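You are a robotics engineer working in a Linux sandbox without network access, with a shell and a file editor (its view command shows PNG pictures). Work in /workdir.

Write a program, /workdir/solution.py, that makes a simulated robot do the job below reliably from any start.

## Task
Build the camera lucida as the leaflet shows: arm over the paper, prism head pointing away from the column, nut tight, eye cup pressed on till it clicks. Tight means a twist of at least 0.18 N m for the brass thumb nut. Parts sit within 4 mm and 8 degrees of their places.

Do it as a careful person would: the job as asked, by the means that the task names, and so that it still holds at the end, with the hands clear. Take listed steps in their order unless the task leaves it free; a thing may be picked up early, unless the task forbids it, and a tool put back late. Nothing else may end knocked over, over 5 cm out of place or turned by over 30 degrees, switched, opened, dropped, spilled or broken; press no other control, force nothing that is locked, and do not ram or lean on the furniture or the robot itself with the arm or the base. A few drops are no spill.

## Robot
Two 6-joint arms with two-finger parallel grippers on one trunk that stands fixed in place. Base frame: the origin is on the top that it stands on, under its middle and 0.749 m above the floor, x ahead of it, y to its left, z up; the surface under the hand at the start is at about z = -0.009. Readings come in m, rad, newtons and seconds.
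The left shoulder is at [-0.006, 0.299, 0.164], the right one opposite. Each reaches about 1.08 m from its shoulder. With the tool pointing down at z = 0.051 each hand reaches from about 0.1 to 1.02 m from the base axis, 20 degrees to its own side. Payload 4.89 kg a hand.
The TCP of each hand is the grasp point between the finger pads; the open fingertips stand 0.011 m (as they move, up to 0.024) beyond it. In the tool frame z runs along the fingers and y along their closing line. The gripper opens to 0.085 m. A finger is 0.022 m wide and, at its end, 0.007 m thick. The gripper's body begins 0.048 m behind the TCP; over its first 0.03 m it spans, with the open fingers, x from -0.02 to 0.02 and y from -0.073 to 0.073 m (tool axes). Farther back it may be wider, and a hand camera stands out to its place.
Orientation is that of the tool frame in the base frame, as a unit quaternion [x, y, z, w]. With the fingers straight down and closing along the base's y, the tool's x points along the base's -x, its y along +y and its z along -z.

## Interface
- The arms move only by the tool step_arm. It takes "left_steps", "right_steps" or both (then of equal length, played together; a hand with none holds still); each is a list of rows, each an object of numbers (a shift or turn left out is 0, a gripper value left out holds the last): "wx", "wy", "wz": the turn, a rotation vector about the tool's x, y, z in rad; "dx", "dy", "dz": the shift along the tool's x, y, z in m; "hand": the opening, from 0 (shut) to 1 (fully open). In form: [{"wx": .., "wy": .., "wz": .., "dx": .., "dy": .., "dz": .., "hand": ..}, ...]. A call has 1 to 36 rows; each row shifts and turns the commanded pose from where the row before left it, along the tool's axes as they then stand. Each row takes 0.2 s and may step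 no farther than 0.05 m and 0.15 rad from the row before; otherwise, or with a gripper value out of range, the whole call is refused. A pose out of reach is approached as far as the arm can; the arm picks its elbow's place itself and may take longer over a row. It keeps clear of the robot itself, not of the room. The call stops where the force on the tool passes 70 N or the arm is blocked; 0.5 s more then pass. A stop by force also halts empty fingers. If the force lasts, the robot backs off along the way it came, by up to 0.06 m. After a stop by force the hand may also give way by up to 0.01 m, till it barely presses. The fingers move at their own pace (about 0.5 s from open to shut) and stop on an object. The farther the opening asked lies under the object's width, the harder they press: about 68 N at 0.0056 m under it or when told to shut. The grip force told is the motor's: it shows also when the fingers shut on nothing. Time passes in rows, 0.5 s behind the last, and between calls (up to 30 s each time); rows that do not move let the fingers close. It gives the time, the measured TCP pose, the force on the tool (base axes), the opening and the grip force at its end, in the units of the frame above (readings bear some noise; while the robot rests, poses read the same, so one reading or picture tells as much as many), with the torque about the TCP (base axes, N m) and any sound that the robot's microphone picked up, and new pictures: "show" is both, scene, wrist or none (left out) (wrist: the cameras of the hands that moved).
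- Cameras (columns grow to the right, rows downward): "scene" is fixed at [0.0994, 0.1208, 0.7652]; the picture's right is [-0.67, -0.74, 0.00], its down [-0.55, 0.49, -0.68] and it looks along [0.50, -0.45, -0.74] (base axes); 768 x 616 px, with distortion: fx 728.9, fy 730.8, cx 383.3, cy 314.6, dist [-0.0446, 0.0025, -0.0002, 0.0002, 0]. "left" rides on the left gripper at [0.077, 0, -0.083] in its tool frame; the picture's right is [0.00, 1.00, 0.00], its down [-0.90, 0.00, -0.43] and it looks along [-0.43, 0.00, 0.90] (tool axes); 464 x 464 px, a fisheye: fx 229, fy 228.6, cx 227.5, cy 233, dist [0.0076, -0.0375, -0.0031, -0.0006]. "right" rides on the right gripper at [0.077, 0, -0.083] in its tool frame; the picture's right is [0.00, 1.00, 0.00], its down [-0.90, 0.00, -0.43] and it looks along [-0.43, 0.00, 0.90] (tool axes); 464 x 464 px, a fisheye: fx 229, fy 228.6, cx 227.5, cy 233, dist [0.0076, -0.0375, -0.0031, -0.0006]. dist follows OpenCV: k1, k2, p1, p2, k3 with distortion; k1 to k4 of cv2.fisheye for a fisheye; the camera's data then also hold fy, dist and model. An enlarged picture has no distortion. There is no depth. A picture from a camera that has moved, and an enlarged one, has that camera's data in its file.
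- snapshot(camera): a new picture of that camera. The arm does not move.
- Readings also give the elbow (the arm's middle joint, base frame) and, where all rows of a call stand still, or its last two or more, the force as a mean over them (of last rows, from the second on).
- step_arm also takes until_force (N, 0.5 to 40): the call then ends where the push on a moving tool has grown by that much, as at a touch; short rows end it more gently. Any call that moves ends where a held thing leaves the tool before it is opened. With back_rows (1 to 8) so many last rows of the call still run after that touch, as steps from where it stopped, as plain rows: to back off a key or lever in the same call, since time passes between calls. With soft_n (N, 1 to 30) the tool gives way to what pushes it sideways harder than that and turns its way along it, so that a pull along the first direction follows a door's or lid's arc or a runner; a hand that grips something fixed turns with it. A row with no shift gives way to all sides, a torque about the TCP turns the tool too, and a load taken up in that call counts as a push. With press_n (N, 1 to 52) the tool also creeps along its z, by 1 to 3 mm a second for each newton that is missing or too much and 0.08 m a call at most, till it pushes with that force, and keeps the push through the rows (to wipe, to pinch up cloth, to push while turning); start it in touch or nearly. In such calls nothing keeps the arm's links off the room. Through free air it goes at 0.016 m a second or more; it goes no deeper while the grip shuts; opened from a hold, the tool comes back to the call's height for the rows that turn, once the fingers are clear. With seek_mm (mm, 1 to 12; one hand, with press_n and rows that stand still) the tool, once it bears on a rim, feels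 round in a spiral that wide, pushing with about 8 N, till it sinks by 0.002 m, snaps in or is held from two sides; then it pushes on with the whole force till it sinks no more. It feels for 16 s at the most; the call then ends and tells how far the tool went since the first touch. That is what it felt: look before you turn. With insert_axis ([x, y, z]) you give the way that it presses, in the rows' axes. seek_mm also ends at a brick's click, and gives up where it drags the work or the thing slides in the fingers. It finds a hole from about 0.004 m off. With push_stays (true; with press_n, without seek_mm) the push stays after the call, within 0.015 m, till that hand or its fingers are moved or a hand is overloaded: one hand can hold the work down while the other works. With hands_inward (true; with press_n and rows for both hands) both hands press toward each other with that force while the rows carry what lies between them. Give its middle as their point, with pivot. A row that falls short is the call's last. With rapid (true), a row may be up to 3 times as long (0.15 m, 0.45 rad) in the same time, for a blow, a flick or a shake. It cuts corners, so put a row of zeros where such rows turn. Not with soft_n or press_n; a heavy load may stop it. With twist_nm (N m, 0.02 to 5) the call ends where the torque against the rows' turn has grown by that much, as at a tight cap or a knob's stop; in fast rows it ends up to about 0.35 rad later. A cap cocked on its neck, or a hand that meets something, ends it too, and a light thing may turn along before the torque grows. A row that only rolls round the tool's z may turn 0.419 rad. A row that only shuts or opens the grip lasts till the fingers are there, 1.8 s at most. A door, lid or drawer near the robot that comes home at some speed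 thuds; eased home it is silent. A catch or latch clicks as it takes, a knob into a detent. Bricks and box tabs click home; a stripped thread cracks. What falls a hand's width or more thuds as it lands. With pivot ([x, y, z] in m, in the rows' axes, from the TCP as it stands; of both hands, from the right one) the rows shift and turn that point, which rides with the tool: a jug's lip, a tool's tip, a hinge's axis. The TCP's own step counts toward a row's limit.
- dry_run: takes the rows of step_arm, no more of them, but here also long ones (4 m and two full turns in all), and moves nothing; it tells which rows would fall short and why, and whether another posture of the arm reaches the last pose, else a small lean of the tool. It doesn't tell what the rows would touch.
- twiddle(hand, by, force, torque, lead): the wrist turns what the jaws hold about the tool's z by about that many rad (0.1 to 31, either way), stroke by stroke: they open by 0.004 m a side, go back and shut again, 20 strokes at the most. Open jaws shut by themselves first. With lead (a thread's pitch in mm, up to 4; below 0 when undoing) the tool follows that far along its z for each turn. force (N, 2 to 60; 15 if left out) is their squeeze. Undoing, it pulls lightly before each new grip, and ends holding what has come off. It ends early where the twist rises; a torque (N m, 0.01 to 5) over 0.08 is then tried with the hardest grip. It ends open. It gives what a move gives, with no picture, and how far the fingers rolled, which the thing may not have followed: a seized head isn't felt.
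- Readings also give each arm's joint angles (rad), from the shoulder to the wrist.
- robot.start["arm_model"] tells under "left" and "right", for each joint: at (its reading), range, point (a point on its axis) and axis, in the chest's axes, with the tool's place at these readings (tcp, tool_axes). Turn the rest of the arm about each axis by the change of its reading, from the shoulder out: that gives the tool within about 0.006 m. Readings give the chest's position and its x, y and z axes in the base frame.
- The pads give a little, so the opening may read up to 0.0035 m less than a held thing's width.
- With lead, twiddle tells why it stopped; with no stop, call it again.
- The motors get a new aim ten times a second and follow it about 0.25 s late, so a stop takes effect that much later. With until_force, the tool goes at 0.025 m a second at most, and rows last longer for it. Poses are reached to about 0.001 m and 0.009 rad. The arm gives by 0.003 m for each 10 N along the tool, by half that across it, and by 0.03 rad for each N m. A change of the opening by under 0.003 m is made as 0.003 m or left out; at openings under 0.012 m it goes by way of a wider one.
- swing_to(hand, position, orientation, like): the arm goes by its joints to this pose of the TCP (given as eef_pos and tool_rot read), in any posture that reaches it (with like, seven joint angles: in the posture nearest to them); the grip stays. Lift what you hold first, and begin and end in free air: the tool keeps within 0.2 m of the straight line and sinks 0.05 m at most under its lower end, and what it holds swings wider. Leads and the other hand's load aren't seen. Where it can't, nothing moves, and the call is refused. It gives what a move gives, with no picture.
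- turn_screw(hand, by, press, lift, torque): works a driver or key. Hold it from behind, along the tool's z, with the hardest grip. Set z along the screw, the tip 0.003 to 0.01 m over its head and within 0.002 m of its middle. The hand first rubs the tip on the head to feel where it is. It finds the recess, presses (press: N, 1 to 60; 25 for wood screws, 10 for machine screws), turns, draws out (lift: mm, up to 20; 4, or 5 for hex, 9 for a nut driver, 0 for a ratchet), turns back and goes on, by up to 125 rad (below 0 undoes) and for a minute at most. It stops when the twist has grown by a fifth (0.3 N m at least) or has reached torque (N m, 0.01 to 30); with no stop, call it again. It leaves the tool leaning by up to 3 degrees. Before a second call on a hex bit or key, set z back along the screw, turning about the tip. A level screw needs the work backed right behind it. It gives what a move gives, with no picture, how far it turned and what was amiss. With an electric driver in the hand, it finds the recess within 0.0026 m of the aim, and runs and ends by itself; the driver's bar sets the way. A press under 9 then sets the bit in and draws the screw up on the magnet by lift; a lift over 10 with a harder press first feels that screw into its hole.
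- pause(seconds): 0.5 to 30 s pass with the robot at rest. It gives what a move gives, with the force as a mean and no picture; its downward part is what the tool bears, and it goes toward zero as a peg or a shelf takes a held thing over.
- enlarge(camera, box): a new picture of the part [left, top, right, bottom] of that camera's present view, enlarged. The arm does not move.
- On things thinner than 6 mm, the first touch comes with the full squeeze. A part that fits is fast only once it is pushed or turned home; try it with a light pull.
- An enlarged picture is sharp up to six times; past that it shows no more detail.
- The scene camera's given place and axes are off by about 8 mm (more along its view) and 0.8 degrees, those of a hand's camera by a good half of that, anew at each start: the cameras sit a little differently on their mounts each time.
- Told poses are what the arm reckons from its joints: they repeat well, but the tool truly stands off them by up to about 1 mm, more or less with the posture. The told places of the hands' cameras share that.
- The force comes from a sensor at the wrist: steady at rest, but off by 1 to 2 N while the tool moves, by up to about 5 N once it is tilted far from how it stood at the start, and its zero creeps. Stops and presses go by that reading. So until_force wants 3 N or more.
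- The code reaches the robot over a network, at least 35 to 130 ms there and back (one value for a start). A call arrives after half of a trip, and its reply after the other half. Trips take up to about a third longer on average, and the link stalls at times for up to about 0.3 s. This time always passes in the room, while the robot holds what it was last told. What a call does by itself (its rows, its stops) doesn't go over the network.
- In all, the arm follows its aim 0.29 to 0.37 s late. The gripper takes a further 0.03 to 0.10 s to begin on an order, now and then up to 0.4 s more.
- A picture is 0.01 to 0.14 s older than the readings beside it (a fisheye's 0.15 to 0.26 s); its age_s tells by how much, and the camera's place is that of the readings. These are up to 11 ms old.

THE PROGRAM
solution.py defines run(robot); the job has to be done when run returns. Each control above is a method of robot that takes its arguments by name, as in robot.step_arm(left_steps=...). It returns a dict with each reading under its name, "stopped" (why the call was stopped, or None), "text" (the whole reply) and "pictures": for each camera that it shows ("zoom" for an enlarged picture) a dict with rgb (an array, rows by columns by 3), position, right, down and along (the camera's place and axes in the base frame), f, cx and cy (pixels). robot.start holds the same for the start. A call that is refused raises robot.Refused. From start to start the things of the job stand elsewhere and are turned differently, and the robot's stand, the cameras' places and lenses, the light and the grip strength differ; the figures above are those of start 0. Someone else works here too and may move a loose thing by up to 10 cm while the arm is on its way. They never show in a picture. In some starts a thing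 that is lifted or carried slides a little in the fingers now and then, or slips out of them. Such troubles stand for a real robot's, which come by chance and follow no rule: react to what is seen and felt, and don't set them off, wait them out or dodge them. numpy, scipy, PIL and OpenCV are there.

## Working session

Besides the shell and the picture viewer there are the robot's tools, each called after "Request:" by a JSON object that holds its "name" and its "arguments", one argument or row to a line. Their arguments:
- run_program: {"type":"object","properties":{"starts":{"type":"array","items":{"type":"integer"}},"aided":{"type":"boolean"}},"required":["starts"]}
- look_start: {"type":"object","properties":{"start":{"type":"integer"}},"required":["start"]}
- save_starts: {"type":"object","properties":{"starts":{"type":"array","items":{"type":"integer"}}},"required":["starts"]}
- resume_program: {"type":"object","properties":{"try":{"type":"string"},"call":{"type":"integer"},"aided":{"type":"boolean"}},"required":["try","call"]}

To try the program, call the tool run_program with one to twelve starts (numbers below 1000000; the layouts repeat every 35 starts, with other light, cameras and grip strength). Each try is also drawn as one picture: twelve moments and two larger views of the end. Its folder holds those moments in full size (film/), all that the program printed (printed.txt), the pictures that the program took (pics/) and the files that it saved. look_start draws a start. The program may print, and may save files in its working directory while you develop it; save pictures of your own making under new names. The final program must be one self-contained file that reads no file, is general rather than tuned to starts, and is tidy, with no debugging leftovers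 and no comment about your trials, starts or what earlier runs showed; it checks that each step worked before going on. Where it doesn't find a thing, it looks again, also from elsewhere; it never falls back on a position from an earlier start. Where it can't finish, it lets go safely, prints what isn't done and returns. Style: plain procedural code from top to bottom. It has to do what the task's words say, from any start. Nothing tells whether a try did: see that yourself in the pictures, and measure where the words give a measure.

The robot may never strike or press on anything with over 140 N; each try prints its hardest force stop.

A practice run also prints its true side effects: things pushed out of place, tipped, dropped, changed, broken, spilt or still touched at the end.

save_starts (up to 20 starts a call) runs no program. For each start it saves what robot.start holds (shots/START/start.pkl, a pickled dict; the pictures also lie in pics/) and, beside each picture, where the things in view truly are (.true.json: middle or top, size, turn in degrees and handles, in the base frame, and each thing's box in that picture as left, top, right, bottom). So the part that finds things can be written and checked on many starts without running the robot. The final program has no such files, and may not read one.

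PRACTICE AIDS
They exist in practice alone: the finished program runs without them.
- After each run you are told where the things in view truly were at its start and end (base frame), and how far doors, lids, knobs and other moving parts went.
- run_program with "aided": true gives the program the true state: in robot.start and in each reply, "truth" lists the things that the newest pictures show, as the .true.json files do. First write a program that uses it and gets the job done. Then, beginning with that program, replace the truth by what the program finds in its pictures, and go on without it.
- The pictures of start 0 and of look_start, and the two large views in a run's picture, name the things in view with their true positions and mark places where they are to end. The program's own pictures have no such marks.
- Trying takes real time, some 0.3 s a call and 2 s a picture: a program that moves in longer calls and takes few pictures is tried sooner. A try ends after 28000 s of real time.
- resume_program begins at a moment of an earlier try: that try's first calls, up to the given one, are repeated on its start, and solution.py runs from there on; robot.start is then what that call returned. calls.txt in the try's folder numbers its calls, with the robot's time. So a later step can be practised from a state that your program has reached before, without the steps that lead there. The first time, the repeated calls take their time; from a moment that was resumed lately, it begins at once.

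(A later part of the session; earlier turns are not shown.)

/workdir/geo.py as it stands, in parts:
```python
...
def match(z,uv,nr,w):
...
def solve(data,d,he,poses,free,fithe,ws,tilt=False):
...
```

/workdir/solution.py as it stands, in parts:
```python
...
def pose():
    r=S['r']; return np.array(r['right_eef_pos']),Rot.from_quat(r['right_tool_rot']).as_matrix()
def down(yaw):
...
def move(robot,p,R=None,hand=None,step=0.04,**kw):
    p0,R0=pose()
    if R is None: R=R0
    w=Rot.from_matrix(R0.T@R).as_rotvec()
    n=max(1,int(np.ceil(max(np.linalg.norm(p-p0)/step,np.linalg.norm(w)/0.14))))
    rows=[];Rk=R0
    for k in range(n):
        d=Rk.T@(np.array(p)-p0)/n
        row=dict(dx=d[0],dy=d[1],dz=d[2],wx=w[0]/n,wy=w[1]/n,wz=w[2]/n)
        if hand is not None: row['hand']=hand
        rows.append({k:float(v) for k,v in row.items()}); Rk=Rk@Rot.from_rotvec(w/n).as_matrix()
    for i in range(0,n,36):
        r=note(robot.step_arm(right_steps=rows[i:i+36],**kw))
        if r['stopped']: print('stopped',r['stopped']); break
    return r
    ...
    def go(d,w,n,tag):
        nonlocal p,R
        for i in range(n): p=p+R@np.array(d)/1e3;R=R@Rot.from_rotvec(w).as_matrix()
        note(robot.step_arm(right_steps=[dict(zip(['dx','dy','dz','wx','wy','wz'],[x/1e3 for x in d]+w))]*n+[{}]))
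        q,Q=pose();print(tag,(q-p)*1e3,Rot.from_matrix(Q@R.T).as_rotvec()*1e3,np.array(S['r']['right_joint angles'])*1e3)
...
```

```bash
cd /workdir; mkdir -p src; cat > src/a_geometry.py <<'E'
"""Builds the camera lucida with the right arm: column, arm, nut, prism head, eye cup.

Parts are found by fitting their edges to the hand camera's pictures, on the table, in the
fingers and again once in place. Lengths are in mm and poses are 4x4 matrices in the base frame.
"""
import cv2
import numpy as np
from numpy.linalg import inv, norm
from scipy.spatial.transform import Rotation

# What is known so far: the newest reading, the tool's pose, the parts' poses and so on.
state = {}


class Failed(Exception):
    """A step did not work."""


# ---------------------------------------------------------------- poses

def frame(shift=(0, 0, 0), turn=(0, 0, 0)):
    pose = np.eye(4)
    pose[:3, :3] = cv2.Rodrigues(np.array(turn, float))[0]
    pose[:3, 3] = shift
    return pose


def spin(angle):
    return frame(turn=(0, 0, angle))


def along_z(distance):
    return frame((0, 0, distance))


def apply(pose, points):
    return np.asarray(points, float) @ pose[:3, :3].T + pose[:3, 3]


def turn_of(pose):
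    return Rotation.from_matrix(pose[:3, :3]).as_rotvec()


def yaw_of(pose):
    return np.arctan2(pose[1, 0], pose[0, 0])


def lean_of(pose):
    return np.arccos(np.clip(pose[2, 2], -1, 1))


DOWN = frame(turn=(0, np.pi, 0))                                            # fingers down
CAMERA = frame((76.4, 0, -83.25), (0, -0.4448, 0)) @ spin(np.pi / 2)        # told place on the tool


# ---------------------------------------------------------------- shapes
# A shape has edge samples (point, tangent), convex solids (half spaces), which hide what is
# behind them, upright drums, whose outline depends on the view, and boxes (low, high corner).

def line(a, b):
    a, b = np.array(a, float), np.array(b, float)
    steps = np.linspace(0.1, 0.9, int(np.clip(norm(b - a) / 1.6, 2, 22)))[:, None]
    return np.hstack([a + steps * (b - a), np.tile((b - a) / norm(b - a), (len(steps), 1))])


def oblong(x0, x1, y, z):
    corners = [(x0, -y, z), (x1, -y, z), (x1, y, z), (x0, y, z)]
    return {"edges": [line(corners[i - 1], corners[i]) for i in range(4)]}


def ring(r, z, x=0):
    a = np.linspace(0, 2 * np.pi, int(np.clip(6 * r, 16, 48)), endpoint=False)
    return {"edges": [np.stack([x + r * np.cos(a), r * np.sin(a), z + 0 * a,
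                                -np.sin(a), np.cos(a), 0 * a], 1)]}


def block(x0, x1, y, z0, z1, sides=True):
    edges = oblong(x0, x1, y, z1)["edges"]
    if sides:
        edges += oblong(x0, x1, y, z0)["edges"]
        edges += [line((u, v, z0), (u, v, z1)) for u in (x0, x1) for v in (-y, y)]
    solid = np.c_[np.vstack([np.eye(3), -np.eye(3)]), [x1, y, z1, -x0, y, -z0]]
    return {"edges": edges, "solids": [solid], "boxes": [[(x0, -y, z0), (x1, y, z1)]]}


def drum(r0, r1, z0, z1, x=0):
    a = np.linspace(0, 2 * np.pi, 24, endpoint=False)
    flare = (r1 - r0) / (z1 - z0)
    wall = np.stack([np.cos(a), np.sin(a), 0 * a - flare, 0.99 * r0 + x * np.cos(a) - flare * z0], 1)
    return {"solids": [np.vstack([wall, (0, 0, 1, z1), (0, 0, -1, -z0)])],
            "drums": [(r0, r1, z0, z1, x)], "boxes": [[(x - r1, -r1, z0), (x + r1, r1, z1)]]}


def shape(*pieces):
    whole = {key: [item for piece in pieces for item in piece.get(key, [])]
             for key in ("edges", "solids", "drums", "boxes")}
    whole["boxes"] = np.array(whole["boxes"], float)
    return whole


# The kit's proportions; its size is measured. Each part's z is up as built and its x points
# from the column to the paper.
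SHAPES = {
    "board": shape(block(-26.8, 203, 79.8, 0, 20.3, False), oblong(44.1, 193.3, 70.4, 22),
                   block(-16, 16, 32, 20.3, 23.8, False), block(-16, 16, 16, 23.8, 55.4, False),
                   oblong(-7.3, 7.3, 7.3, 55.4)),
    "holder": shape(block(-35.2, 35.2, 35.2, 0, 26.4, False)),
    "column": shape(block(-7.05, 7.05, 7.05, 1.5, 107.6), block(-12, 12, 12, 107.6, 111.4),
                    block(-5.05, 5.05, 5.05, 111.4, 124.8), drum(3, 3, 126, 141), ring(2.03, 142)),
    "arm": shape(block(-14, 93.4, 13, 0, 14.4, False), oblong(-5.27, 5.27, 5.27, 14.4),
                 block(73.6, 83.7, 5.05, 14.6, 26.8), block(75.8, 81.5, 2.85, 26.8, 29, False)),
    "nut": shape(drum(8.2, 8.2, 0, 5.9), drum(13.05, 13.05, 5.9, 15), drum(12.1, 12.1, 15, 16.1),
                 ring(8.2, 0), ring(13.05, 5.9), ring(12.1, 16.1), ring(3.33, 16.1)),
    "head": shape(block(-21.9, 21.9, 14.8, 0, 27.1), drum(6, 6, 27.1, 33.6, 10),
                  drum(6, 4.72, 33.6, 35, 10), ring(6, 33.6, 10), ring(4.72, 35, 10), ring(3.1, 35, 10)),
    "cup": shape(drum(11.5, 11.5, 0, 11.8), drum(11.5, 13.1, 11.8, 17),
                 ring(11.5, 0), ring(13.1, 17), ring(11.2, 17)),
}

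# The leaflet's steps: each part, what it goes on, where its origin then is on that, and how far
# it slides in.
STEPS = {
    "column": ("board", (0, 0, 22), 34),
    "arm": ("column", (0, 0, 111.6), 30.5),
    "nut": ("arm", (0, 0, 15), 15.5),
    "head": ("arm", (88.65, 0, 15), 14),
    "cup": ("head", (10, 0, 28), 7),
}
# In how many ways round a part looks the same.
SYMMETRY = {"board": 1, "holder": 4, "column": 4, "arm": 1, "nut": 16, "head": 1, "cup": 16}


def sized(lengths):
    return state["scale"] * np.asarray(lengths, float)


def bounds(kind):
    boxes = SHAPES[kind]["boxes"]
    return sized([boxes[:, 0].min(0), boxes[:, 1].max(0)])


def corners(kind, pose):
    return apply(pose, np.stack(np.meshgrid(*bounds(kind).T), -1).reshape(-1, 3))


def middle(kind, pose):
    return apply(pose, bounds(kind).mean(0))


def unhidden(points, eye, solids, margin):
    """Tells which points the eye sees past these solids, each grown by the margin."""
    seen = np.ones(len(points), bool)
    for solid in solids:
        outside = points @ solid[:, :3].T - solid[:, 3] - margin
        rate = (eye - points) @ solid[:, :3].T + 1e-9
        crossing = -outside / rate
        seen &= (np.where(rate < 0, crossing, 0).max(1, initial=0)
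                 >= np.where(rate > 0, crossing, 1).min(1, initial=1))
    return seen


def visible_edges(kind, pose, eye):
    """The edge samples of a lone part that face the eye, in the part's unscaled frame."""
    eye = apply(inv(pose), eye) / state["scale"]
    edges = list(SHAPES[kind]["edges"])
    for r0, r1, z0, z1, x in SHAPES[kind]["drums"]:
        bearing = np.arctan2(eye[1], eye[0] - x)
        spread = np.arccos(r1 / max(np.hypot(eye[1], eye[0] - x), r1))
        edges += [line((x + r0 * np.cos(a), r0 * np.sin(a), z0), (x + r1 * np.cos(a), r1 * np.sin(a), z1))
                  for a in (bearing - spread, bearing + spread) if spread > 0.5 and z1 - z0 > 2]
    edges = np.vstack(edges)
    return edges[unhidden(edges[:, :3], eye, SHAPES[kind]["solids"], -0.15)]


def fingertip(opening):
    """How far the fingertips stand beyond the TCP."""
    return np.sqrt(57 ** 2 - (opening / 2 - 6) ** 2) - 33


E
cat > src/b_vision.py <<'E'
# ---------------------------------------------------------------- fitting shapes to pictures

def prepare(picture):
    """Adds the told camera pose and a smoothed logarithmic image to a picture."""
    told = frame(1000 * np.array(picture["position"]))
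    axes = np.stack([picture["right"], picture["down"], picture["along"]], 1)
    told[:3, :3] = Rotation.from_matrix(axes).as_matrix()
    image = cv2.GaussianBlur(np.log(np.float32(picture["rgb"]) + 40), (0, 0), 0.8)
    return dict(picture, told=told, image=image, tool=told @ inv(CAMERA), opening=state["opening"])


def camera_of(view):
    return view["told"] @ state["mount"]


def project(view, points):
    local = apply(inv(camera_of(view)), points)
    if view.get("model") == "fisheye":
        radius = norm(local[..., :2], axis=-1, keepdims=True) + 1e-9
        angle = np.minimum(np.arctan2(radius, local[..., 2:]), 1.3)
        flat = local[..., :2] / radius * angle * np.polyval([*view["dist"][::-1], 1], angle ** 2)
    else:
        flat = local[..., :2] / np.maximum(local[..., 2:], 1)
    return flat * (view["f"], view.get("fy", view["f"])) + (view["cx"], view["cy"])


def sample(image, pixels):
    return cv2.remap(image, np.float32(pixels), None, cv2.INTER_LINEAR, borderMode=cv2.BORDER_REPLICATE)


def in_sight(view, points, others=()):
    """Tells which points lie in the picture, hidden neither by the fingers nor by other parts."""
    pixels = project(view, points)
    size = np.array(view["image"].shape[1::-1])
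    seen = ((pixels > 3) & (pixels < size - 4)).all(1)
    if view.get("model") == "fisheye":
        seen &= norm(pixels - size / 2, axis=1) < size[0] / 2 - 6
    eye = camera_of(view)[:3, 3]
    for side in (-1, 1):
        for inset, half, back, front in ((-8.5, 8, -16, fingertip(view["opening"])), (-8, 17, -70, -20)):
            to_finger = inv(view["tool"] @ frame((0, side * (view["opening"] / 2 - inset), 0)))
            seen &= unhidden(apply(to_finger, points), apply(to_finger, eye),
                             block(-11, 11, half, back, front)["solids"], 1)
    for kind, pose in others:
        seen &= unhidden(apply(inv(pose), points) / state["scale"], apply(inv(pose), eye) / state["scale"],
                         SHAPES[kind]["solids"], 0.5)
    return seen


def match_edges(view, kind, pose, reach):
    """Looks across each visible edge sample for the picture's edge, up to reach mm away.

    Gives the samples' points, the pixels found, the normals, the weights and the misses in mm.
    """
    eye = camera_of(view)[:3, 3]
    edges = visible_edges(kind, pose, eye)
    others = [item for item in state["poses"].items() if item[0] != kind]
    edges = edges[in_sight(view, apply(pose, sized(edges[:, :3])), others)]
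    if len(edges) < 8:
        return np.zeros((0, 3)), np.zeros((0, 2)), np.zeros((0, 2)), np.zeros(0), np.zeros(0)
    points = apply(pose, sized(edges[:, :3]))
    pixels = project(view, points)
    tangents = project(view, points + 0.1 * edges[:, 3:] @ pose[:3, :3].T) - pixels
    tangents /= norm(tangents, axis=1, keepdims=True) + 1e-9
    normals = tangents[:, ::-1] * (1, -1)
    per_mm = view["f"] / norm(points.mean(0) - eye)
    reach = max(np.ceil(reach * per_mm), 2)
    offsets = np.arange(-reach - 1, reach + 1.1, 0.5)
    across = pixels[:, None] + offsets[:, None] * normals[:, None]
    profile = np.mean([sample(view["image"], across + k * tangents[:, None]) for k in (-2, 0, 2)], 0)
    slope = norm(profile[:, 2:] - profile[:, :-2], axis=2)
    before, here, after, offsets = slope[:, :-2], slope[:, 1:-1], slope[:, 2:], offsets[2:-2]
    peaks = (here > before) & (here >= after)
    best = (np.arange(len(edges)), (peaks * np.sqrt(here) * np.exp(-1.5 * (offsets / reach) ** 2)).argmax(1))
    found = offsets[best[1]] + ((before - after) / np.minimum(before - 2 * here + after, -1e-9) * peaks)[best] / 4
    weights = peaks[best] * np.clip((here[best] - 0.012) / 0.05, 0, 1)
    return edges[:, :3], pixels + found[:, None] * normals, normals, weights, abs(found) / min(per_mm, 4)


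def robust_step(misses, weights, spread, offset, width):
    """One Gauss-Newton step on misses(step) that discounts outliers and keeps to a prior."""
    start = misses(0 * spread)
    slopes = np.stack([(misses(nudge) - start) * 1e3 for nudge in np.diag(spread) * 1e-3], 1)
    step = 0 * spread
    for _ in range(6):
        trust = weights / (1 + ((start + slopes @ step) / width) ** 2) / (3 * width) ** 2
        step = -np.linalg.solve(slopes.T @ (slopes * trust[:, None]) + np.eye(len(spread)),
                                slopes.T @ (trust * start) + offset / spread)
    return step * spread


def fit(kind, pose, views, spread, reach=2.5, axes=np.eye(4)):
    """Fits a part's pose to pictures; gives it and the share of its edges that were found.

    spread tells how far it may be off, as three shifts and three turns in the given axes.
    """
    pivot = frame(middle(kind, pose), turn_of(axes))
    relative, spread, offset = inv(pivot) @ pose, np.array(spread, float), np.zeros(6)

    def moved(step):
        return pivot @ frame(*np.split(offset + step, 2)) @ relative

    def misses(step):
        return np.concatenate([((project(view, apply(moved(step), sized(m[0]))) - m[1]) * m[2]).sum(1)
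                               for view, m in zip(views, matches)])

    for span in np.geomspace(reach, 0.4, 7):
        matches = [match_edges(view, kind, moved(0), span) for view in views]
        weights = np.concatenate([m[3] for m in matches])
        if weights.sum() < 8:
            return pose, 0.0
        offset += robust_step(misses, weights, spread, offset, max(np.median(abs(misses(0))), 0.6))
    return moved(0), agreement(kind, moved(0), views)


def agreement(kind, pose, views):
    matches = [match_edges(view, kind, pose, 1.2) for view in views]
    found = np.concatenate([np.minimum(3 * m[3], 1) * (m[4] < 0.42) for m in matches])
    return found.sum() / (len(found) + 5)


def from_above(view, image, centre, half, step):
    """The image as it lies on a level square round the centre, with x down and y across."""
    ticks = step * np.arange(-half, half + 1)
    points = centre + np.stack(np.meshgrid(ticks, ticks, [0], indexing="ij"), -1)[:, :, 0]
    return sample(image, project(view, points)), points


def search(view, kind, guesses, radius):
    """Slides each guessed pose about by up to radius; gives them by how well their edges match."""
    eye = camera_of(view)[:3, 3]
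    centre = middle(kind, guesses[0])
    extent = norm(np.ptp(bounds(kind), axis=0)[:2])
    per_mm = view["f"] / norm(centre - eye)
    step = max(extent / 90, 0.5, 0.7 / per_mm)
    outlines = []
    for pose in guesses:
        edges = visible_edges(kind, pose, eye)
        ends = apply(pose, sized([edges[:, :3], edges[:, :3] + 0.1 * edges[:, 3:]])) - eye
        outlines.append((eye + ends * (centre[2] - eye[2]) / ends[..., 2:] - centre)[..., :2] / step)
    half, slide = int(max(abs(outline).max() for outline in outlines)) + 2, int(radius / step) + 1
    smooth = cv2.GaussianBlur(view["image"], (0, 0), 0.4 * step * per_mm)
    plan, _ = from_above(view, smooth, centre, half + slide, step)
    slant = ((np.gradient(plan, axis=0) + 1j * np.gradient(plan, axis=1)) ** 2).sum(2)
    slant /= abs(slant) + 0.07 ** 2
    field = cv2.GaussianBlur(np.float32(np.dstack([slant.real, slant.imag])), (0, 0), 1.0)
    ranked = []
    for pose, (starts, ends) in zip(guesses, outlines):
        angle = 2 * np.arctan2(*(ends - starts).T[::-1])
        stencil = np.zeros((2 * half + 1, 2 * half + 1, 2), np.float32)
        np.add.at(stencil, tuple(np.rint(starts + half).astype(int).T), -np.c_[np.cos(angle), np.sin(angle)])
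        _, score, _, (j, i) = cv2.minMaxLoc(cv2.matchTemplate(field, stencil, cv2.TM_CCORR))
        ranked.append((score / len(angle), frame(((i - slide) * step, (j - slide) * step, 0)) @ pose))
    return sorted(ranked, key=lambda item: -item[0])


def turned(kind, pose, angles):
    """The pose turned about the upright through the part's middle, by each of the angles."""
    pivot = frame(middle(kind, pose))
    return [pivot @ spin(angle) @ inv(pivot) @ pose for angle in angles]


def standing(kind, spot):
    """The ways in which a part can stand upright on the table at a spot."""
    pose = frame((*(spot[:2] - bounds(kind).mean(0)[:2]), state["table"]))
    if SYMMETRY[kind] > 4:
        return [pose]
    return turned(kind, pose, np.arange(0, 2 * np.pi / SYMMETRY[kind], np.radians(10 if kind == "head" else 4)))


def colour_map(view):
    """The table from above: its points, which of them are seen, and colours against the mat's."""
    centre = np.array([*camera_of(view)[:2, 3], state["table"] + 15]) + (30, 0, 0)
    plan, points = from_above(view, np.log(np.float32(view["rgb"]) + 10), centre, 190, 2)
    plan = cv2.GaussianBlur(plan, (0, 0), 0.8)
    pixels = project(view, points)
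    size = view["rgb"].shape[0]
    seen = (norm(pixels - size / 2, axis=2) < size / 2 - 8) & (pixels[..., 1] < 0.56 * size)
    near = plan[seen & (norm(points - centre, axis=2) < 220)]
    greenness = near @ (-0.7, 1, -0.3)
    red, green, blue = np.moveaxis(plan - np.median(near[greenness > np.percentile(greenness, 60)], 0), 2, 0)
    return points, seen, red - green, blue - green, green


def likely_spots(view, kind):
    """Places on the mat that have the part's colour and about its size, the likeliest first."""
    points, seen, redder, bluer, lighter = colour_map(view)
    white = (lighter > 0.05) & (redder > 0.06) & (bluer > -0.1)
    colour, width = {
        "board": (white, 110),
        "holder": ((redder > 0.2) & (redder < 0.7) & (bluer < -0.08) & (lighter > -0.55), 55),
        "arm": (white, 20),
        "nut": ((redder > 0.08) & (redder < 0.55) & (lighter > -0.15), 20),
        "head": ((redder > 0.04) & (redder < 0.4) & (bluer > -0.02) & (lighter < -0.15), 26),
        "cup": ((redder > 0.7) & (bluer > -0.35), 18),
    }[kind]
    mat = (abs(redder) < 0.09) & (abs(bluer) < 0.12)

    def share(mask, side):
        return cv2.blur(np.float32(mask & seen), (int(side / 2) | 1,) * 2)

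    score = (share(colour, width) - share(colour, 2.6 * width)) * np.minimum(share(mat, 2 * width + 60), 0.35)
    spots = []
    for _ in range(8):
        _, best, _, (j, i) = cv2.minMaxLoc(score)
        if best < 0.05:
            break
        spots.append(points[i, j])
        cv2.circle(score, (j, i), int(0.4 * width + 10), 0, -1)
    return spots


def candidates(view, kind):
    """Rough poses of a part in a wide picture, the likeliest first."""
    radius = {"board": 60, "arm": 55}.get(kind, 20)
    ranked = [search(view, kind, standing(kind, spot), radius)[0] for spot in likely_spots(view, kind)]
    return sorted(ranked, key=lambda item: -item[0])


def brightness(view, points):
    return sample(view["image"], project(view, points)[None]).mean()


ON_TABLE = (5, 5, 0.5, 0.002, 0.002, 0.1)


def pin_down(view, kind, pose, radius, spread=ON_TABLE):
    """Finds a part within radius of a rough pose; gives its pose and how well that fits."""
    angles = [0] if SYMMETRY[kind] > 4 else np.radians(np.arange(-15, 16, 3))
    pose, quality = fit(kind, search(view, kind, turned(kind, pose, angles), radius)[0][1], [view], spread)
    if kind == "arm":
        hole = sized([(x, y, 14.4) for x in (-3, 0, 3) for y in (-3, 0, 3)])
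        other = turned(kind, pose, [np.pi])[0]
        if brightness(view, apply(other, hole)) < brightness(view, apply(pose, hole)):
            pose, quality = fit(kind, other, [view], spread)
    return pose, quality


def find_leaflet(views):
    """The slanted leaflet beside the work as an obstacle, from where its foot meets the mat."""
    foot = []
    for view in views:
        points, seen, redder, bluer, lighter = colour_map(view)
        white = seen & (lighter > -0.25) & (redder > 0.06) & (redder < 0.35) & (bluer > -0.07)
        mat = seen & (redder < 0.06) & (abs(bluer) < 0.12)
        behind = np.mean([np.roll(white, k, 1) for k in range(1, 30)], 0)
        foot.append(points[white & ~np.roll(white, -1, 1) & np.roll(mat, -3, 1) & np.roll(mat, -4, 1)
                           & np.roll(mat, -7, 1) & (behind > 0.6)])
    foot = np.vstack(foot)
    foot = foot[box_distance(foot, state["poses"]["board"], bounds("board")) > 12]
    best = np.zeros((0, 3)), None
    for angle in np.radians(np.arange(-45, 46)):
        local = apply(spin(-angle), foot)
        counts, levels = np.histogram(local[:, 1], np.arange(-1500, 1000, 4))
        local = local[abs(local[:, 1] - levels[np.convolve(counts, (1, 1), "same").argmax()]) < 5]
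        if len(local) > len(best[0]):
            best = local, angle
    local, angle = best
    if len(local) < 60:
        return None
    left, right = np.percentile(local[:, 0], (1, 99))
    pose = spin(angle) @ frame((0, np.median(local[:, 1]) - 6, state["table"]), (np.radians(30), 0, 0))
    return pose, np.array([(left - 30, -150, 0), (right + 30, 0, 335)])


def box_distance(points, pose, box):
    beyond = abs(apply(inv(pose), points) - box.mean(0)) - np.ptp(box, axis=0) / 2
    return norm(np.maximum(beyond, 0), axis=1) + np.minimum(beyond.max(1), 0)


E
cat > devlib.py <<'E'
def overlay(view,items,k=1):
    im=cv2.resize(np.ascontiguousarray(view['rgb'][...,::-1]),None,fx=k,fy=k,interpolation=cv2.INTER_CUBIC)
    for kind,pose in items:
        m=match_edges(view,kind,pose,1.2)
        for p,w,e in zip(project(view,apply(pose,sized(m[0]))),m[3],m[4]):
            cv2.circle(im,tuple(int(x) for x in((p+.5)*k-.5)*16),18,(255,0,255) if w>.2 and e<.42 else (255,255,0),-1,cv2.LINE_AA,4)
    return im
E
cat > t6.py <<'E'
import pickle,time
for f in('src/a_geometry.py','src/b_vision.py','devlib.py'): exec(open(f).read())
np.set_printoptions(precision=1,suppress=True,linewidth=200)
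NM=dict(board='lucida board',holder='column holder',arm='prism arm',nut='brass thumb nut',head='prism head',cup='eye cup')
for s in range(12):
    d=pickle.load(open(f'runs/006_start{s}/survey.pkl','rb'));T=d['T']
    state.update(opening=85,mount=np.eye(4),scale=0.96,table=-5,poses={})
    V=[prepare(c) for c in d['wide']];t0=time.time();o=''
    for k,n in NM.items():
        good=[];bad=[0]
        for v in V:
            g=0
            for sc,p in candidates(v,k):
                if norm(middle(k,p)[:2]-1e3*np.array(T[n]['centre'][:2]))<20:
                    g=max(g,sc)
                    if k=='board':B=p
                else: bad.append(sc)
            good.append(int(100*g))
        o+=f' {k} {good}/{int(100*max(bad))}'
    state['poses']['board']=B
    L=find_leaflet(V);t=T['leaflet'];y=np.radians(t['yaw']);F=frame(1e3*np.array(t['centre']),(0,0,y))
    e=apply(F,500*np.array(t['size'])*[(1,-1,-1),(-1,-1,-1)])
    print(s,o,'%.0fs'%(time.time()-t0),apply(inv(L[0]),e)[:,1],apply(inv(L[0]),e)[:,0]-L[1][:,0])
E
python3 t6.py
```

```text
0  board [60, 59, 60]/22 holder [60, 0, 79]/44 arm [49, 0, 50]/30 nut [70, 59, 62]/36 head [58, 60, 0]/43 cup [67, 75, 0]/0 8s [-3.5  3. ] [ 27.1 -19.3]
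1  board [67, 45, 51]/26 holder [50, 0, 52]/45 arm [51, 0, 55]/32 nut [0, 63, 0]/36 head [54, 58, 0]/32 cup [69, 62, 63]/0 9s [-10.4 -10.4] [ 22.9 -12.8]
2  board [58, 44, 50]/27 holder [55, 0, 57]/41 arm [50, 37, 49]/32 nut [66, 0, 71]/47 head [53, 41, 0]/41 cup [51, 62, 0]/0 9s [ 1.1 -5.3] [  19.1 -176.6]
3  board [57, 0, 56]/31 holder [0, 0, 60]/39 arm [43, 37, 36]/35 nut [68, 62, 0]/45 head [50, 47, 44]/29 cup [67, 69, 0]/0 8s [-1.1  5.7] [ 21.2 -21.6]
4  board [56, 56, 27]/32 holder [36, 0, 33]/44 arm [0, 0, 37]/31 nut [0, 72, 0]/28 head [51, 50, 0]/33 cup [60, 71, 0]/0 9s [8.5 8.5] [ 27.9 -24. ]
5  board [66, 64, 54]/27 holder [68, 0, 66]/57 arm [57, 0, 55]/31 nut [73, 0, 75]/54 head [44, 59, 56]/29 cup [61, 76, 0]/0 8s [-0.6 -0.6] [ 22.8 -23.6]
6  board [63, 53, 0]/28 holder [63, 51, 56]/44 arm [39, 0, 47]/31 nut [66, 65, 60]/35 head [57, 0, 64]/36 cup [0, 69, 0]/0 10s [-11.3 -45. ] [540.6 398.9]
7  board [52, 0, 58]/31 holder [0, 0, 56]/44 arm [0, 0, 34]/30 nut [45, 0, 50]/34 head [55, 48, 0]/34 cup [61, 0, 66]/0 9s [7.1 7.1] [ 22.5 -24. ]
8  board [57, 0, 60]/31 holder [0, 0, 54]/43 arm [53, 30, 50]/31 nut [68, 75, 0]/44 head [57, 56, 0]/43 cup [68, 71, 0]/0 8s [-0.   6.6] [ 20.8 -22.6]
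9  board [57, 58, 21]/26 holder [54, 0, 49]/42 arm [29, 0, 38]/32 nut [66, 49, 56]/29 head [0, 57, 0]/32 cup [73, 63, 72]/0 8s [-0.8 -7.7] [26.  74.3]
10  board [65, 0, 61]/27 holder [0, 0, 63]/48 arm [0, 0, 47]/33 nut [59, 0, 63]/31 head [63, 52, 0]/30 cup [73, 70, 66]/0 8s [3. 3.] [ 20.4 -25.6]
11  board [60, 55, 64]/30 holder [57, 0, 68]/49 arm [53, 0, 54]/35 nut [0, 0, 69]/44 head [50, 0, 56]/24 cup [69, 62, 64]/0 9s [9.6 9.6] [ 28.9 -22.9]
```

```bash
cd /workdir; python3 - <<'E'
s=open('src/b_vision.py').read()
a=s.index('    best = np.zeros((0, 3)), None');b=s.index('def box_distance')
s=s[:a]+'''    leaflets = []
    while len(leaflets) < 2:
        lines = []
        for angle in np.radians(np.arange(-45, 46)):
            across = apply(spin(-angle), foot)[:, 1]
            counts, levels = np.histogram(across, np.arange(-1500, 1000, 4))
            counts = np.convolve(counts, (1, 1), "same")
            lines.append((counts.max(), angle, levels[counts.argmax()]))
        count, angle, level = max(lines)
        if count < 100:
            break
        local = apply(spin(-angle), foot)
        left, right = np.percentile(local[abs(local[:, 1] - level) < 5, 0], (1, 99))
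        extra = np.clip(440 - (right - left), 20, 110)
        leaflets.append((spin(angle) @ frame((0, level - 6, state["table"]), (np.radians(30), 0, 0)),
                         np.array([(left - extra, -150, 0), (right + extra, 0, 335)])))
        foot = foot[abs(local[:, 1] - level) > 12]
    return leaflets


'''+s[b:]
s=s.replace('''def find_leaflet(views):
    """The slanted leaflet beside the work as an obstacle, from where its foot meets the mat."""''','''def find_leaflets(views):
    """The slanted leaflets beside the work as obstacles, from where their feet meet the mat."""''')
open('src/b_vision.py','w').write(s)
E
cat > src/c_motion.py <<'E'
# ---------------------------------------------------------------- moving the right arm

ROLL_LIMIT = 2.85
CRUISE = 280                     # a height of the TCP over the table that clears everything
ROW_KEYS = ("dx", "dy", "dz", "wx", "wy", "wz")


def note(reply):
    """Keeps a call's readings."""
    state["reply"] = reply
    state["tool"] = frame(1000 * np.array(reply["right_eef_pos"]),
                          Rotation.from_quat(reply["right_tool_rot"]).as_rotvec())
    state["opening"] = 1000 * reply["right_gripper_width"]
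    return reply


def posture(tool):
    """The wrist's roll at a tool pose, and balls (x, y, z, radius) round the arm's joints."""
    wrist = apply(tool, (0, 0, -242))
    x, y = wrist[:2] - state["base"][:2]
    bearing = np.arctan2(y, x) - np.arcsin(134 / max(np.hypot(x, y), 134))
    side = np.array([-np.sin(bearing), np.cos(bearing), 0])
    link = np.cross(tool[:3, 2], side)
    link /= norm(link)
    balls = [(*(wrist - back * link - across * side), 56) for back, across in ((0, 0), (100, 0), (100, 65), (100, 130))]
    return np.arctan2(link @ tool[:3, 1], -link @ tool[:3, 0]), balls + [(*(state["base"] + 145 * side), 68)]


def clearance(tool, opening, skip=()):
    """How far hand, arm and load are at a tool pose from everything known."""
    tip, half = fingertip(opening), opening / 2
    finger = [(-5.5, half + 5, tip - 6, 6.5), (5.5, half + 5, tip - 6, 6.5), (0, half + 9, tip - 24, 12),
              (0, half + 17, tip - 48, 18), (0, 40 + opening / 6, -62, 22)]
    hand = np.array([(x, side * y, z, r) for x, y, z, r in finger for side in (-1, 1)]
                    + [(0, 0, -88, 40), (0, 0, -130, 44), (0, 0, -180, 44), (77, 0, -95, 24)])
    balls = np.vstack([np.c_[apply(tool, hand[:, :3]), hand[:, 3]], posture(tool)[1]])
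    least = (balls[8:, 2] - balls[8:, 3]).min() - state["table"]
    if state["held"] and state["held"] not in skip:
        ends = corners(state["held"], tool @ state["hold"])
        load = np.linspace(ends, ends.mean(0), 3, endpoint=False).reshape(-1, 3)
        balls = np.vstack([balls, np.c_[load, np.full(len(load), 2)]])
    things = [(pose, sized(box)) for kind, pose in state["poses"].items()
              if kind != state["held"] and kind not in skip for box in SHAPES[kind]["boxes"]]
    return min([least] + [(box_distance(balls[:, :3], *thing) - balls[:, 3]).min()
                          for thing in things + state["leaflets"]])


def glide(start, goal, stride, twist=0.12):
    """Poses from start to goal that ease in and out and roll the wrist the way that it can go."""
    roll_from, roll_to = posture(start)[0], posture(goal)[0]
    level = start @ spin(-roll_from)
    swing = turn_of(inv(level) @ goal @ spin(-roll_to))
    shift = goal[:3, 3] - start[:3, 3]
    angle = norm(swing + (0, 0, roll_to - roll_from))
    t = np.linspace(0, 1, 1 + int(np.ceil(1.5 * max(norm(shift) / stride, angle / twist, 0.1))))[1:]
    return [frame(k * shift) @ level @ frame(turn=k * swing) @ spin(roll_from + k * (roll_to - roll_from))
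            for k in t * t * (3 - 2 * t)]


def through(stops, stride, twist=0.12):
    return [pose for a, b in zip([state["tool"]] + stops, stops) for pose in glide(a, b, stride, twist)]


def rows_for(poses):
    steps = [inv(a) @ b for a, b in zip([state["tool"]] + poses, poses)]
    return [dict(zip(ROW_KEYS, np.r_[step[:3, 3] / 1000, turn_of(step)].tolist())) for step in steps]


def play(robot, poses, **options):
    """Moves through the poses, a row each; gives why it was stopped, if it was."""
    rows = rows_for(poses)
    for first in range(0, len(rows), 36):
        stopped = note(robot.step_arm(right_steps=rows[first:first + 36], **options))["stopped"]
        if stopped:
            return stopped
    return None


def raised(pose, height):
    return along_z(height) @ pose


def move(robot, stops, stride=40):
    """Moves through free air and comes to rest. Short last rows make the arm arrive exactly."""
    goal = stops[-1]
    poses = through(stops[:-1] + [raised(goal, 5)], 25 if state["held"] else stride)
    stopped = play(robot, poses + [raised(goal, 2.5), goal, goal, goal])
    if stopped or norm(state["tool"][:3, 3] - goal[:3, 3]) > 4:
        raise Failed(f"the arm did not arrive ({stopped or 'out of reach'})")


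def reachable(robot, stops):
    poses = through(stops, 100, 0.5)
    poses = poses[::-(len(poses) // 37 + 1)][::-1]
    return "would fall short" not in robot.dry_run(right_steps=rows_for(poses))["text"]


def route(goal):
    """The stops on the lowest way to the goal that keeps clear of everything."""
    start, opening = state["tool"], state["opening"]
    needed = min(clearance(start, opening) - 1, clearance(goal, opening) - 1, 18)
    for level in np.arange(min(start[2, 3], goal[2, 3]), state["table"] + CRUISE + 130, 40):
        stops = [raised(end, level - end[2, 3]) for end in (start, goal) if level > end[2, 3] + 5] + [goal]
        if all(clearance(pose, opening) > needed for pose in through(stops, 15, 0.2)):
            break
    return stops


def travel(robot, goal):
    move(robot, route(goal))


def best_of(robot, tools, opening, back=0, skip=(), least=1):
    """The tool pose among these that leans and rolls least, is clear and can be reached.

    It is entered along the tool's axis from so far back. Gives None if there is none.
    """
    ranked = []
    for tool in tools:
        roll = abs(posture(tool)[0])
        room = min(clearance(tool @ along_z(-d), opening, skip) for d in {0, back / 2, back})
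        if roll < ROLL_LIMIT and room > least:
            ranked.append((12 * lean_of(tool @ DOWN) + roll + 20 / (min(room, 30) + 1), tool))
    for _, tool in sorted(ranked, key=lambda item: item[0])[:40]:
        if reachable(robot, route(tool @ along_z(-back)) + [tool]):
            return tool
    return None


def set_opening(robot, opening):
    tool = state["tool"]
    note(robot.step_arm(right_steps=[{"hand": float(np.clip(opening / 85, 0, 1))}, {}, {}]))
    state["tool"] = tool


def wide_look(robot):
    view = prepare(robot.snapshot(camera="right")["pictures"]["right"])
    state["tool"] = view["tool"]
    return view


def close_look(robot, points, margin=10):
    """An enlarged picture of the space round these points."""
    lens = dict(state["lens"], told=state["tool"] @ CAMERA)
    size = lens["rgb"].shape[0]
    pixels = project(lens, points)
    half = int(np.clip(np.ptp(pixels, axis=0).max() / 2 + margin, 39, 125))
    u, v = np.clip((pixels.min(0) + pixels.max(0)) / 2, half, size - half).astype(int).tolist()
    view = prepare(robot.enlarge(camera="right", box=[u - half, v - half, u + half, v + half])["pictures"]["zoom"])
    state["tool"] = view["tool"]
    return view


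def park_left_arm(robot):
    """Takes the left hand back in front of its own shoulder, out of the right arm's way."""
    start = robot.start
    shift = np.add(start["arm_model"]["left"]["point"][0], (0.4, 0, 0.35)) - start["left_eef_pos"]
    count = int(norm(shift) / 0.04) + 1
    step = Rotation.from_quat(start["left_tool_rot"]).inv().apply(shift) / count
    robot.step_arm(left_steps=[dict(zip(ROW_KEYS, step.tolist()))] * count)


E
cat > src/d_find.py <<'E'
# ---------------------------------------------------------------- finding things

# Where the hand goes to look over the table, from its arm's base. The first three cover its reach.
LOOKOUTS = [(490, 70), (320, 70), (660, 70), (620, 230), (380, 230), (330, -70), (600, -70)]
GOOD_FIT = 0.55


def lookout(index):
    return frame((*(state["base"][:2] + LOOKOUTS[index]), state["table"] + CRUISE)) @ DOWN


def column_in_holder(view, holder):
    state["poses"]["holder"] = holder
    return pin_down(view, "column", holder @ along_z(sized(6.2)), 5, (2, 2, 2, 0.02, 0.02, 0.1))


def spot(robot, view, kind):
    """Looks for a part in a wide picture and confirms it in an enlarged one."""
    sought = "holder" if kind == "column" else kind
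    spread = ON_TABLE if state["calibrated"] else (5, 5, 10, 0.01, 0.01, 0.1)
    for score, rough in candidates(view, sought)[:3]:
        if score < 0.27:
            break
        points = np.vstack([corners(sought, rough), corners(kind, rough)])
        close = view if kind == "board" else close_look(robot, points)
        pose, quality = pin_down(close, sought, rough, 12, spread)
        if kind == "column" and quality > 0.4:
            pose, quality = column_in_holder(close, pose)
        log("spot", kind, score, quality, pose, shot=(close, kind, pose))
        if quality > GOOD_FIT:
            state["poses"][kind] = pose
            return
        state["poses"].pop(sought, None)


def survey(robot, kinds, at_least=0):
    """Goes from lookout to lookout till all these parts are found; gives the pictures."""
    for kind in kinds:
        state["poses"].pop(kind, None)
    views = []
    for index in range(len(LOOKOUTS)):
        travel(robot, lookout(index))
        views.append(wide_look(robot))
        for kind in kinds:
            if kind not in state["poses"]:
                spot(robot, views[-1], kind)
        missing = [kind for kind in kinds if kind not in state["poses"]]
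        if not missing and len(views) >= at_least:
            return views
    raise Failed("not found: " + ", ".join(missing))


def socket_end(board):
    return apply(board, sized([(x, y, 22) for x in (-27, 70) for y in (-80, 80)] + [(0, 0, 56)]))


def calibrate(robot):
    """Measures the camera's true mount, the table's height and the kit's size on the board."""
    board = state["poses"]["board"]
    socket = frame(apply(board, sized((0, 0, 56))))
    ahead = socket @ DOWN @ spin(-posture(socket @ DOWN)[0])
    views, matches = [], []
    for roll, lean, back in ((0, 0, 150), (-2.4, 0, 50), (-0.8, 0, 50), (0.8, 0, 50), (2.4, 0, 50),
                             (1.57, -0.5, 50), (0, 0.4, 50)):
        tools = (ahead @ spin(roll) @ frame(turn=(0, lean, 0)) @ along_z(-d) for d in range(back, 200, 30))
        tool = next((t for t in tools if best_of(robot, [t], state["opening"], least=25) is not None), None)
        if tool is None:
            continue
        travel(robot, tool)
        view = close_look(robot, socket_end(board))
        pose, quality = pin_down(view, "board", board, 30, (8, 8, 10, 0.02, 0.02, 0.1))
        pose, quality = fit("board", pose, [view], (8, 8, 10, 0.02, 0.02, 0.1))
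        log("calib view", roll, lean, tool[2, 3], quality, pose, shot=(view, "board", pose))
        if quality > GOOD_FIT:
            views.append(view)
            matches.append(match_edges(view, "board", pose, 0.6))
    if len(views) < 5:
        raise Failed("the board was not seen well enough to calibrate the camera")

    def adopt(values):
        state["mount"], state["scale"] = frame(values[6:9], values[9:12]), USUAL_SCALE + values[12]
        return board @ frame(values[:3], values[3:6])

    def misses(step):
        pose = adopt(offset + step)
        return np.concatenate([((project(view, apply(pose, sized(m[0]))) - m[1]) * m[2]).sum(1)
                               for view, m in zip(views, matches)])

    offset, spread = np.zeros(13), np.array([20, 20, 20, 0.001, 0.001, 0.1, 5, 5, 5, 0.01, 0.01, 0.01, 0.05])
    for width in (20, 5, 2, 1, 0.6, 0.6, 0.6):
        offset += robust_step(misses, np.concatenate([m[3] for m in matches]), spread, offset, width)
        if width <= 1:
            matches = [match_edges(view, "board", adopt(offset), 0.6) for view in views]
    log("calibrated", offset[6:9], offset[9:12] * 1e3, 1e3 * (USUAL_SCALE + offset[12]), adopt(offset), np.median(abs(misses(0))), [round(agreement("board", adopt(offset), [view]), 2) for view in views])
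    if min(agreement("board", adopt(offset), [view]) for view in views) < GOOD_FIT:
        adopt(0 * offset)
        raise Failed("the pictures of the board do not agree")
    board = adopt(offset)
    state["poses"]["board"] = frame(board[:3, 3]) @ spin(yaw_of(board))
    state.update(table=board[2, 3], calibrated=True)


E
sed -i 's/^SYMMETRY = .*/&\nUSUAL_SCALE = 0.96/' src/a_geometry.py
cat > src/e_work.py <<'E'
# ---------------------------------------------------------------- picking and placing

# How each part is gripped: where along its x, the height of the fingertips on it, its width there.
GRIPS = {"column": (0, 93, 24), "arm": (32, 2, 26), "nut": (0, 3, 26), "head": (-4, 7, 30), "cup": (0, 3, 26)}
IN_HAND = (2, 0.3, 1, 0.004, 0.03, 0.01)
STAND_OFF = 55


def grips(kind, pose, lean=0):
    x, height, width = sized(GRIPS[kind])
    count = max(SYMMETRY[kind], 2)
    tips = frame((x, 0, max(height, 2 + 11 * abs(np.sin(lean)))))
    return [pose @ tips @ spin(2 * np.pi * k / count) @ DOWN @ frame(turn=(0, lean, 0)) @ along_z(-fingertip(width))
            for k in range(count)]


def check_hold(robot):
    kind = state["held"]
    view = close_look(robot, corners(kind, state["tool"] @ state["hold"]))
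    pose, quality = fit(kind, view["tool"] @ state["hold"], [view], IN_HAND, axes=view["tool"])
    log("hold", kind, quality, "opening", state["opening"], "change", inv(view["tool"] @ state["hold"]) @ pose, shot=(view, kind, pose))
    state["hold"], state["poses"][kind] = inv(view["tool"]) @ pose, pose


def pick(robot, kind):
    width = sized(GRIPS[kind][2])
    set_opening(robot, width + 20)
    tool = best_of(robot, grips(kind, state["poses"][kind]), width + 20, STAND_OFF, [kind])
    travel(robot, tool @ along_z(-STAND_OFF))
    rough = state["poses"][kind]
    view = close_look(robot, corners(kind, rough), 15)
    pose, quality = pin_down(view, kind, rough, 8, (2, 2, 1, 0.01, 0.01, 0.1) if kind == "column" else ON_TABLE)
    log("pick", kind, quality, pose, shot=(view, kind, pose))
    tool = pose @ inv(rough) @ tool
    move(robot, [tool @ along_z(-STAND_OFF + 8), tool], 15)
    set_opening(robot, width - (2.5 if kind == "cup" else 8))
    state.update(held=kind, hold=inv(tool) @ pose)
    check_hold(robot)
    move(robot, [raised(tool, 35)])
    check_hold(robot)


def place(robot, kind):
    base, origin, depth = STEPS[kind]
    depth = sized(depth)
    seat = state["poses"][base] @ frame(sized(origin))
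    tools = [seat @ spin(2 * np.pi * k / SYMMETRY[kind]) @ inv(state["hold"]) for k in range(SYMMETRY[kind])]
    tool = best_of(robot, tools, state["opening"] + 12, depth + 10, list(STEPS))
    on_base = inv(state["poses"][base]) @ tool @ state["hold"]
    peek = best_of(robot, [raised(tool, depth + 15) @ frame((0, y, 0)) for y in (-35, 35)], state["opening"])
    travel(robot, peek)
    check_hold(robot)
    rough = state["poses"][base]
    view = close_look(robot, socket_end(rough) if base == "board" else corners(base, rough))
    pose, quality = pin_down(view, base, rough, 8, ON_TABLE if base == "board" else (2, 2, 0.5, 0.01, 0.01, 0.05))
    log("base", base, quality, pose, "change", inv(rough) @ pose, shot=(view, base, pose))
    state["poses"][base] = pose
    seat = pose @ on_base
    move(robot, [seat @ along_z(depth + 8) @ inv(state["hold"])])
    check_hold(robot)
    stopped = play(robot, [seat @ along_z(h) @ inv(state["hold"]) for h in np.arange(depth + 6, -4, -2)], until_force=5)
    log("down", stopped, inv(seat) @ state["tool"] @ state["hold"], state["reply"]["right_contact_force"])
    if kind == "cup":
        log("press", note(robot.step_arm(right_steps=[{}] * 10, press_n=30)), inv(seat) @ state["tool"] @ state["hold"])
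    if kind == "nut":
        for _ in range(5):
            log("twiddle", note(robot.twiddle(hand="right", by=20, force=20, torque=0.25, lead=1.0)), inv(seat) @ state["tool"] @ state["hold"])
            view = close_look(robot, corners(kind, state["tool"] @ state["hold"]))
            pose, quality = fit(kind, state["tool"] @ state["hold"], [view], (2, 2, 4, 0.01, 0.01, 0.01), 4)
            log("nut at", quality, inv(seat) @ pose, shot=(view, kind, pose))
            if state["reply"]["stopped"]:
                break
    else:
        check_hold(robot)
    set_opening(robot, sized(GRIPS[kind][2]) + 14)
    state["held"] = None
    move(robot, [state["tool"] @ along_z(-STAND_OFF)])
    view = close_look(robot, corners(kind, seat), 15)
    pose, quality = pin_down(view, kind, seat, 6, (2, 2, 3, 0.02, 0.02, 0.05))
    log("placed", kind, quality, pose, "off", inv(seat) @ pose, shot=(view, kind, pose))
    state["poses"][kind] = pose @ spin(-yaw_of(on_base))
    scene_shot(robot, middle(kind, pose))


def run(robot):
    state.clear()
    state.update(poses={}, leaflets=[], held=None, mount=np.eye(4), scale=USUAL_SCALE, table=-5.0, calibrated=False,
                 lens=robot.start["pictures"]["right"],
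                 base=1000 * np.add(robot.start["chest position"], robot.start["arm_model"]["right"]["point"][0]))
    note(robot.start)
    park_left_arm(robot)
    move(robot, [raised(state["tool"], max(350 - state["tool"][2, 3], 0)), raised(lookout(0), 70)])
    state["leaflets"] = find_leaflets(survey(robot, ["board", "column"], 3))
    calibrate(robot)
    survey(robot, list(STEPS))
    for kind in STEPS:
        mark(kind)
        pick(robot, kind)
        if kind in ("head", "cup", "column", "nut"):
            show_under(robot, kind)
        place(robot, kind)
E
cat > devlib.py <<'E'


# ---- development only
import pickle as _pickle, sys as _sys
_dev = dict(n=0, calls=0, out=None)
def overlay(view,items,k=1):
    im=cv2.resize(np.ascontiguousarray(view['rgb'][...,::-1]),None,fx=k,fy=k,interpolation=cv2.INTER_CUBIC)
    for kind,pose in items:
        m=match_edges(view,kind,pose,1.2)
        for p,w,e in zip(project(view,apply(pose,sized(m[0]))),m[3],m[4]):
            cv2.circle(im,tuple(int(x) for x in((p+.5)*k-.5)*16),18,(255,0,255) if w>.2 and e<.42 else (255,255,0),-1,cv2.LINE_AA,4)
    return im
def _fmt(x):
    if isinstance(x,dict): return str({k.replace('right_',''):v for k,v in x.items() if not any(t in k for t in('left_','truth','pictures','text','chest','joint','elbow','eef','tool_rot','time_s')) and v is not None})
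    if isinstance(x,np.ndarray) and x.shape==(4,4): return '<%.2f %.2f %.2f|%.1f %.1f %.1f>'%(*x[:3,3],np.degrees(np.arcsin(np.clip(x[0,2],-1,1))),np.degrees(np.arcsin(np.clip(x[1,2],-1,1))),np.degrees(yaw_of(x)))+('' if x[2,2]>0 else 'v')
    if isinstance(x,(np.ndarray,list,tuple)): return '['+' '.join(_fmt(v) for v in np.atleast_1d(x).tolist())+']' if isinstance(x,np.ndarray) else '['+' '.join(map(_fmt,x))+']'
    if isinstance(x,(float,np.floating)): return '%.2f'%x
    return str(x)
def log(*a,shot=None):
    t=''
    if shot:
        _dev['n']+=1;t=' #%d'%_dev['n']
        cv2.imwrite('o%03d.jpg'%_dev['n'],overlay(shot[0],[shot[1:]]),[1,92])
        _pickle.dump(({k:v for k,v in shot[0].items() if k not in('image','rgb')},cv2.imencode('.png',shot[0]['rgb'])[1],shot[1:],{k:v for k,v in state.items() if k not in('reply','lens')}),open('o%03d.pkl'%_dev['n'],'wb'))
    with open('log.txt','a') as f: print('c%d'%_dev['calls'],*map(_fmt,a),t,file=f)
def mark(tag):
    log('MARK',tag)
    _pickle.dump({k:v for k,v in state.items() if k not in('reply',)},open('state_%d.pkl'%_dev['calls'],'wb'))
def scene_shot(robot,P,h=52):
    c=_dev['scene'];d=P/1e3-c['position'];z=d@c['along']
    u,v=np.clip([c['cx']+c['f']*(d@c['right'])/z,c['cy']+c['f']*(d@c['down'])/z],h,[768-h,616-h])
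    r=robot.enlarge(camera='scene',box=[int(u-h),int(v-h),int(u+h),int(v+h)])['pictures']['zoom']
    _dev['n']+=1;cv2.imwrite('o%03d.jpg'%_dev['n'],r['rgb'][...,::-1]);log('scene #%d'%_dev['n']);return r
def show_under(robot,kind):
    back=state['tool'];P=np.array([480,-230,260.]);d=_dev['scene']['position']*1e3-P;a=np.arctan2(d[1],d[0])
    up=frame(P)@DOWN;travel(robot,up)
    for tilt in(1.9,1.7,1.5,1.3):
        t=frame(P,tilt*np.array([np.sin(a),-np.cos(a),0]))@DOWN
        if reachable(robot,[t]): break
    play(robot,through([t],25,0.07)+[t,t])
    r=scene_shot(robot,apply(t@state['hold'],(0,0,0)))
    _pickle.dump((r,state['tool']@state['hold'],state['scale']),open('under_%s.pkl'%kind,'wb'))
    play(robot,through([up],25,0.07)+[up,up]);check_hold(robot)
class _Spy:
    def __init__(s,r): s.r=r;s.start=r.start;s.Refused=r.Refused
    def __getattr__(s,n):
        def call(**k):
            r=getattr(s.r,n)(**k);_dev['calls']+=1
            if n=='dry_run':
                if 'dry' not in _dev or 'short' in r['text']: log('dry',r['text'][:110]);_dev['dry']=1
            elif n=='step_arm':
                x={a:b for a,b in r.items() if b and not any(t in a for t in('left_','right_','truth','pictures','text','chest','joints allow','time_s'))}
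                if x: log('  !',str(x)[:400])
            return r
        return call
if 'run' in globals():
    _run=run
    def run(robot):
        _dev['scene']=robot.start['pictures'].get('scene')
        _run(_Spy(robot))
E
cat > build.py <<'E'
import sys,glob,re
s=''.join(open(f).read() for f in sorted(glob.glob('src/*.py')))
if 'final' in sys.argv: s=re.sub(r'(?m)^ *(log|mark|scene_shot)\(.*\n','',s)
else: s+=open('devlib.py').read()
for a in sys.argv[1:]:
    if a.endswith('.py'): s+=open(a).read()
compile(s,'solution.py','exec');open('solution.py','w').write(s)
E
python3 build.py
```

```text
(no output)
```

Request:
{"name": "run_program", "arguments": {
  "starts": [8],
  "aided": true
}}

```text
start 8: the program crashed; ended at 117 s after 84 calls; force stops 0; side effects: cl column is still touched; cl arm is still touched; picture: runs/009_start8/film.png
truly, at the start (base frame, m): lucida board middle [0.565, -0.353, 0.018], turned -168.0 degrees; brass column middle [0.766, -0.26, 0.066], turned 168.0 degrees; prism arm middle [0.566, -0.195, 0.005], turned 171.0 degrees; prism head middle [0.417, -0.17, 0.008], turned 109.0 degrees; brass thumb nut middle [0.32, -0.361, -0.001], turned -123.0 degrees; eye cup middle [0.357, -0.123, -0.001], turned -4.0 degrees; leaflet middle [0.595, -0.58, 0.129], turned -167.0 degrees; column holder middle [0.766, -0.26, 0.004], turned 168.0 degrees
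truly, at the end (base frame, m): lucida board middle [0.565, -0.353, 0.018], turned -168.0 degrees; brass column middle [0.558, -0.216, 0.001], turned -176.0 degrees; prism arm middle [0.567, -0.188, 0.005], turned 177.0 degrees; prism head middle [0.417, -0.17, 0.008], turned 109.0 degrees; brass thumb nut middle [0.32, -0.361, -0.001], turned -123.0 degrees; eye cup middle [0.357, -0.123, -0.001], turned -4.0 degrees; column holder middle [0.766, -0.26, 0.004], turned 168.0 degrees; black thumb nut middle [0.851, -0.138, -0.001], turned -171.0 degrees; pane holder middle [0.907, -0.271, 0.003], turned -171.0 degrees; grid pane middle [0.909, -0.27, 0.05], turned -81.0 degrees; black thumb nut middle [0.917, -0.138, -0.001], turned -171.0 degrees; leaflet middle [0.595, -0.58, 0.129], turned -167.0 degrees
Traceback (most recent call last):
  File "solution.py", line 880, in run
    _run(_Spy(robot))
    ~~~~^^^^^^^^^^^^^
  File "solution.py", line 817, in run
    pick(robot, kind)
    ~~~~^^^^^^^^^^^^^
  File "solution.py", line 754, in pick
    move(robot, [tool @ along_z(-STAND_OFF + 8), tool], 15)
    ~~~~^^^^^^^^^^^^^^^^^^^^^^^^^^^^^^^^^^^^^^^^^^^^^^^^^^^
  File "solution.py", line 544, in move
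    raise Failed(f"the arm did not arrive ({stopped or 'out of reach'})")
<run_path>.Failed: the arm did not arrive (out of reach)
```

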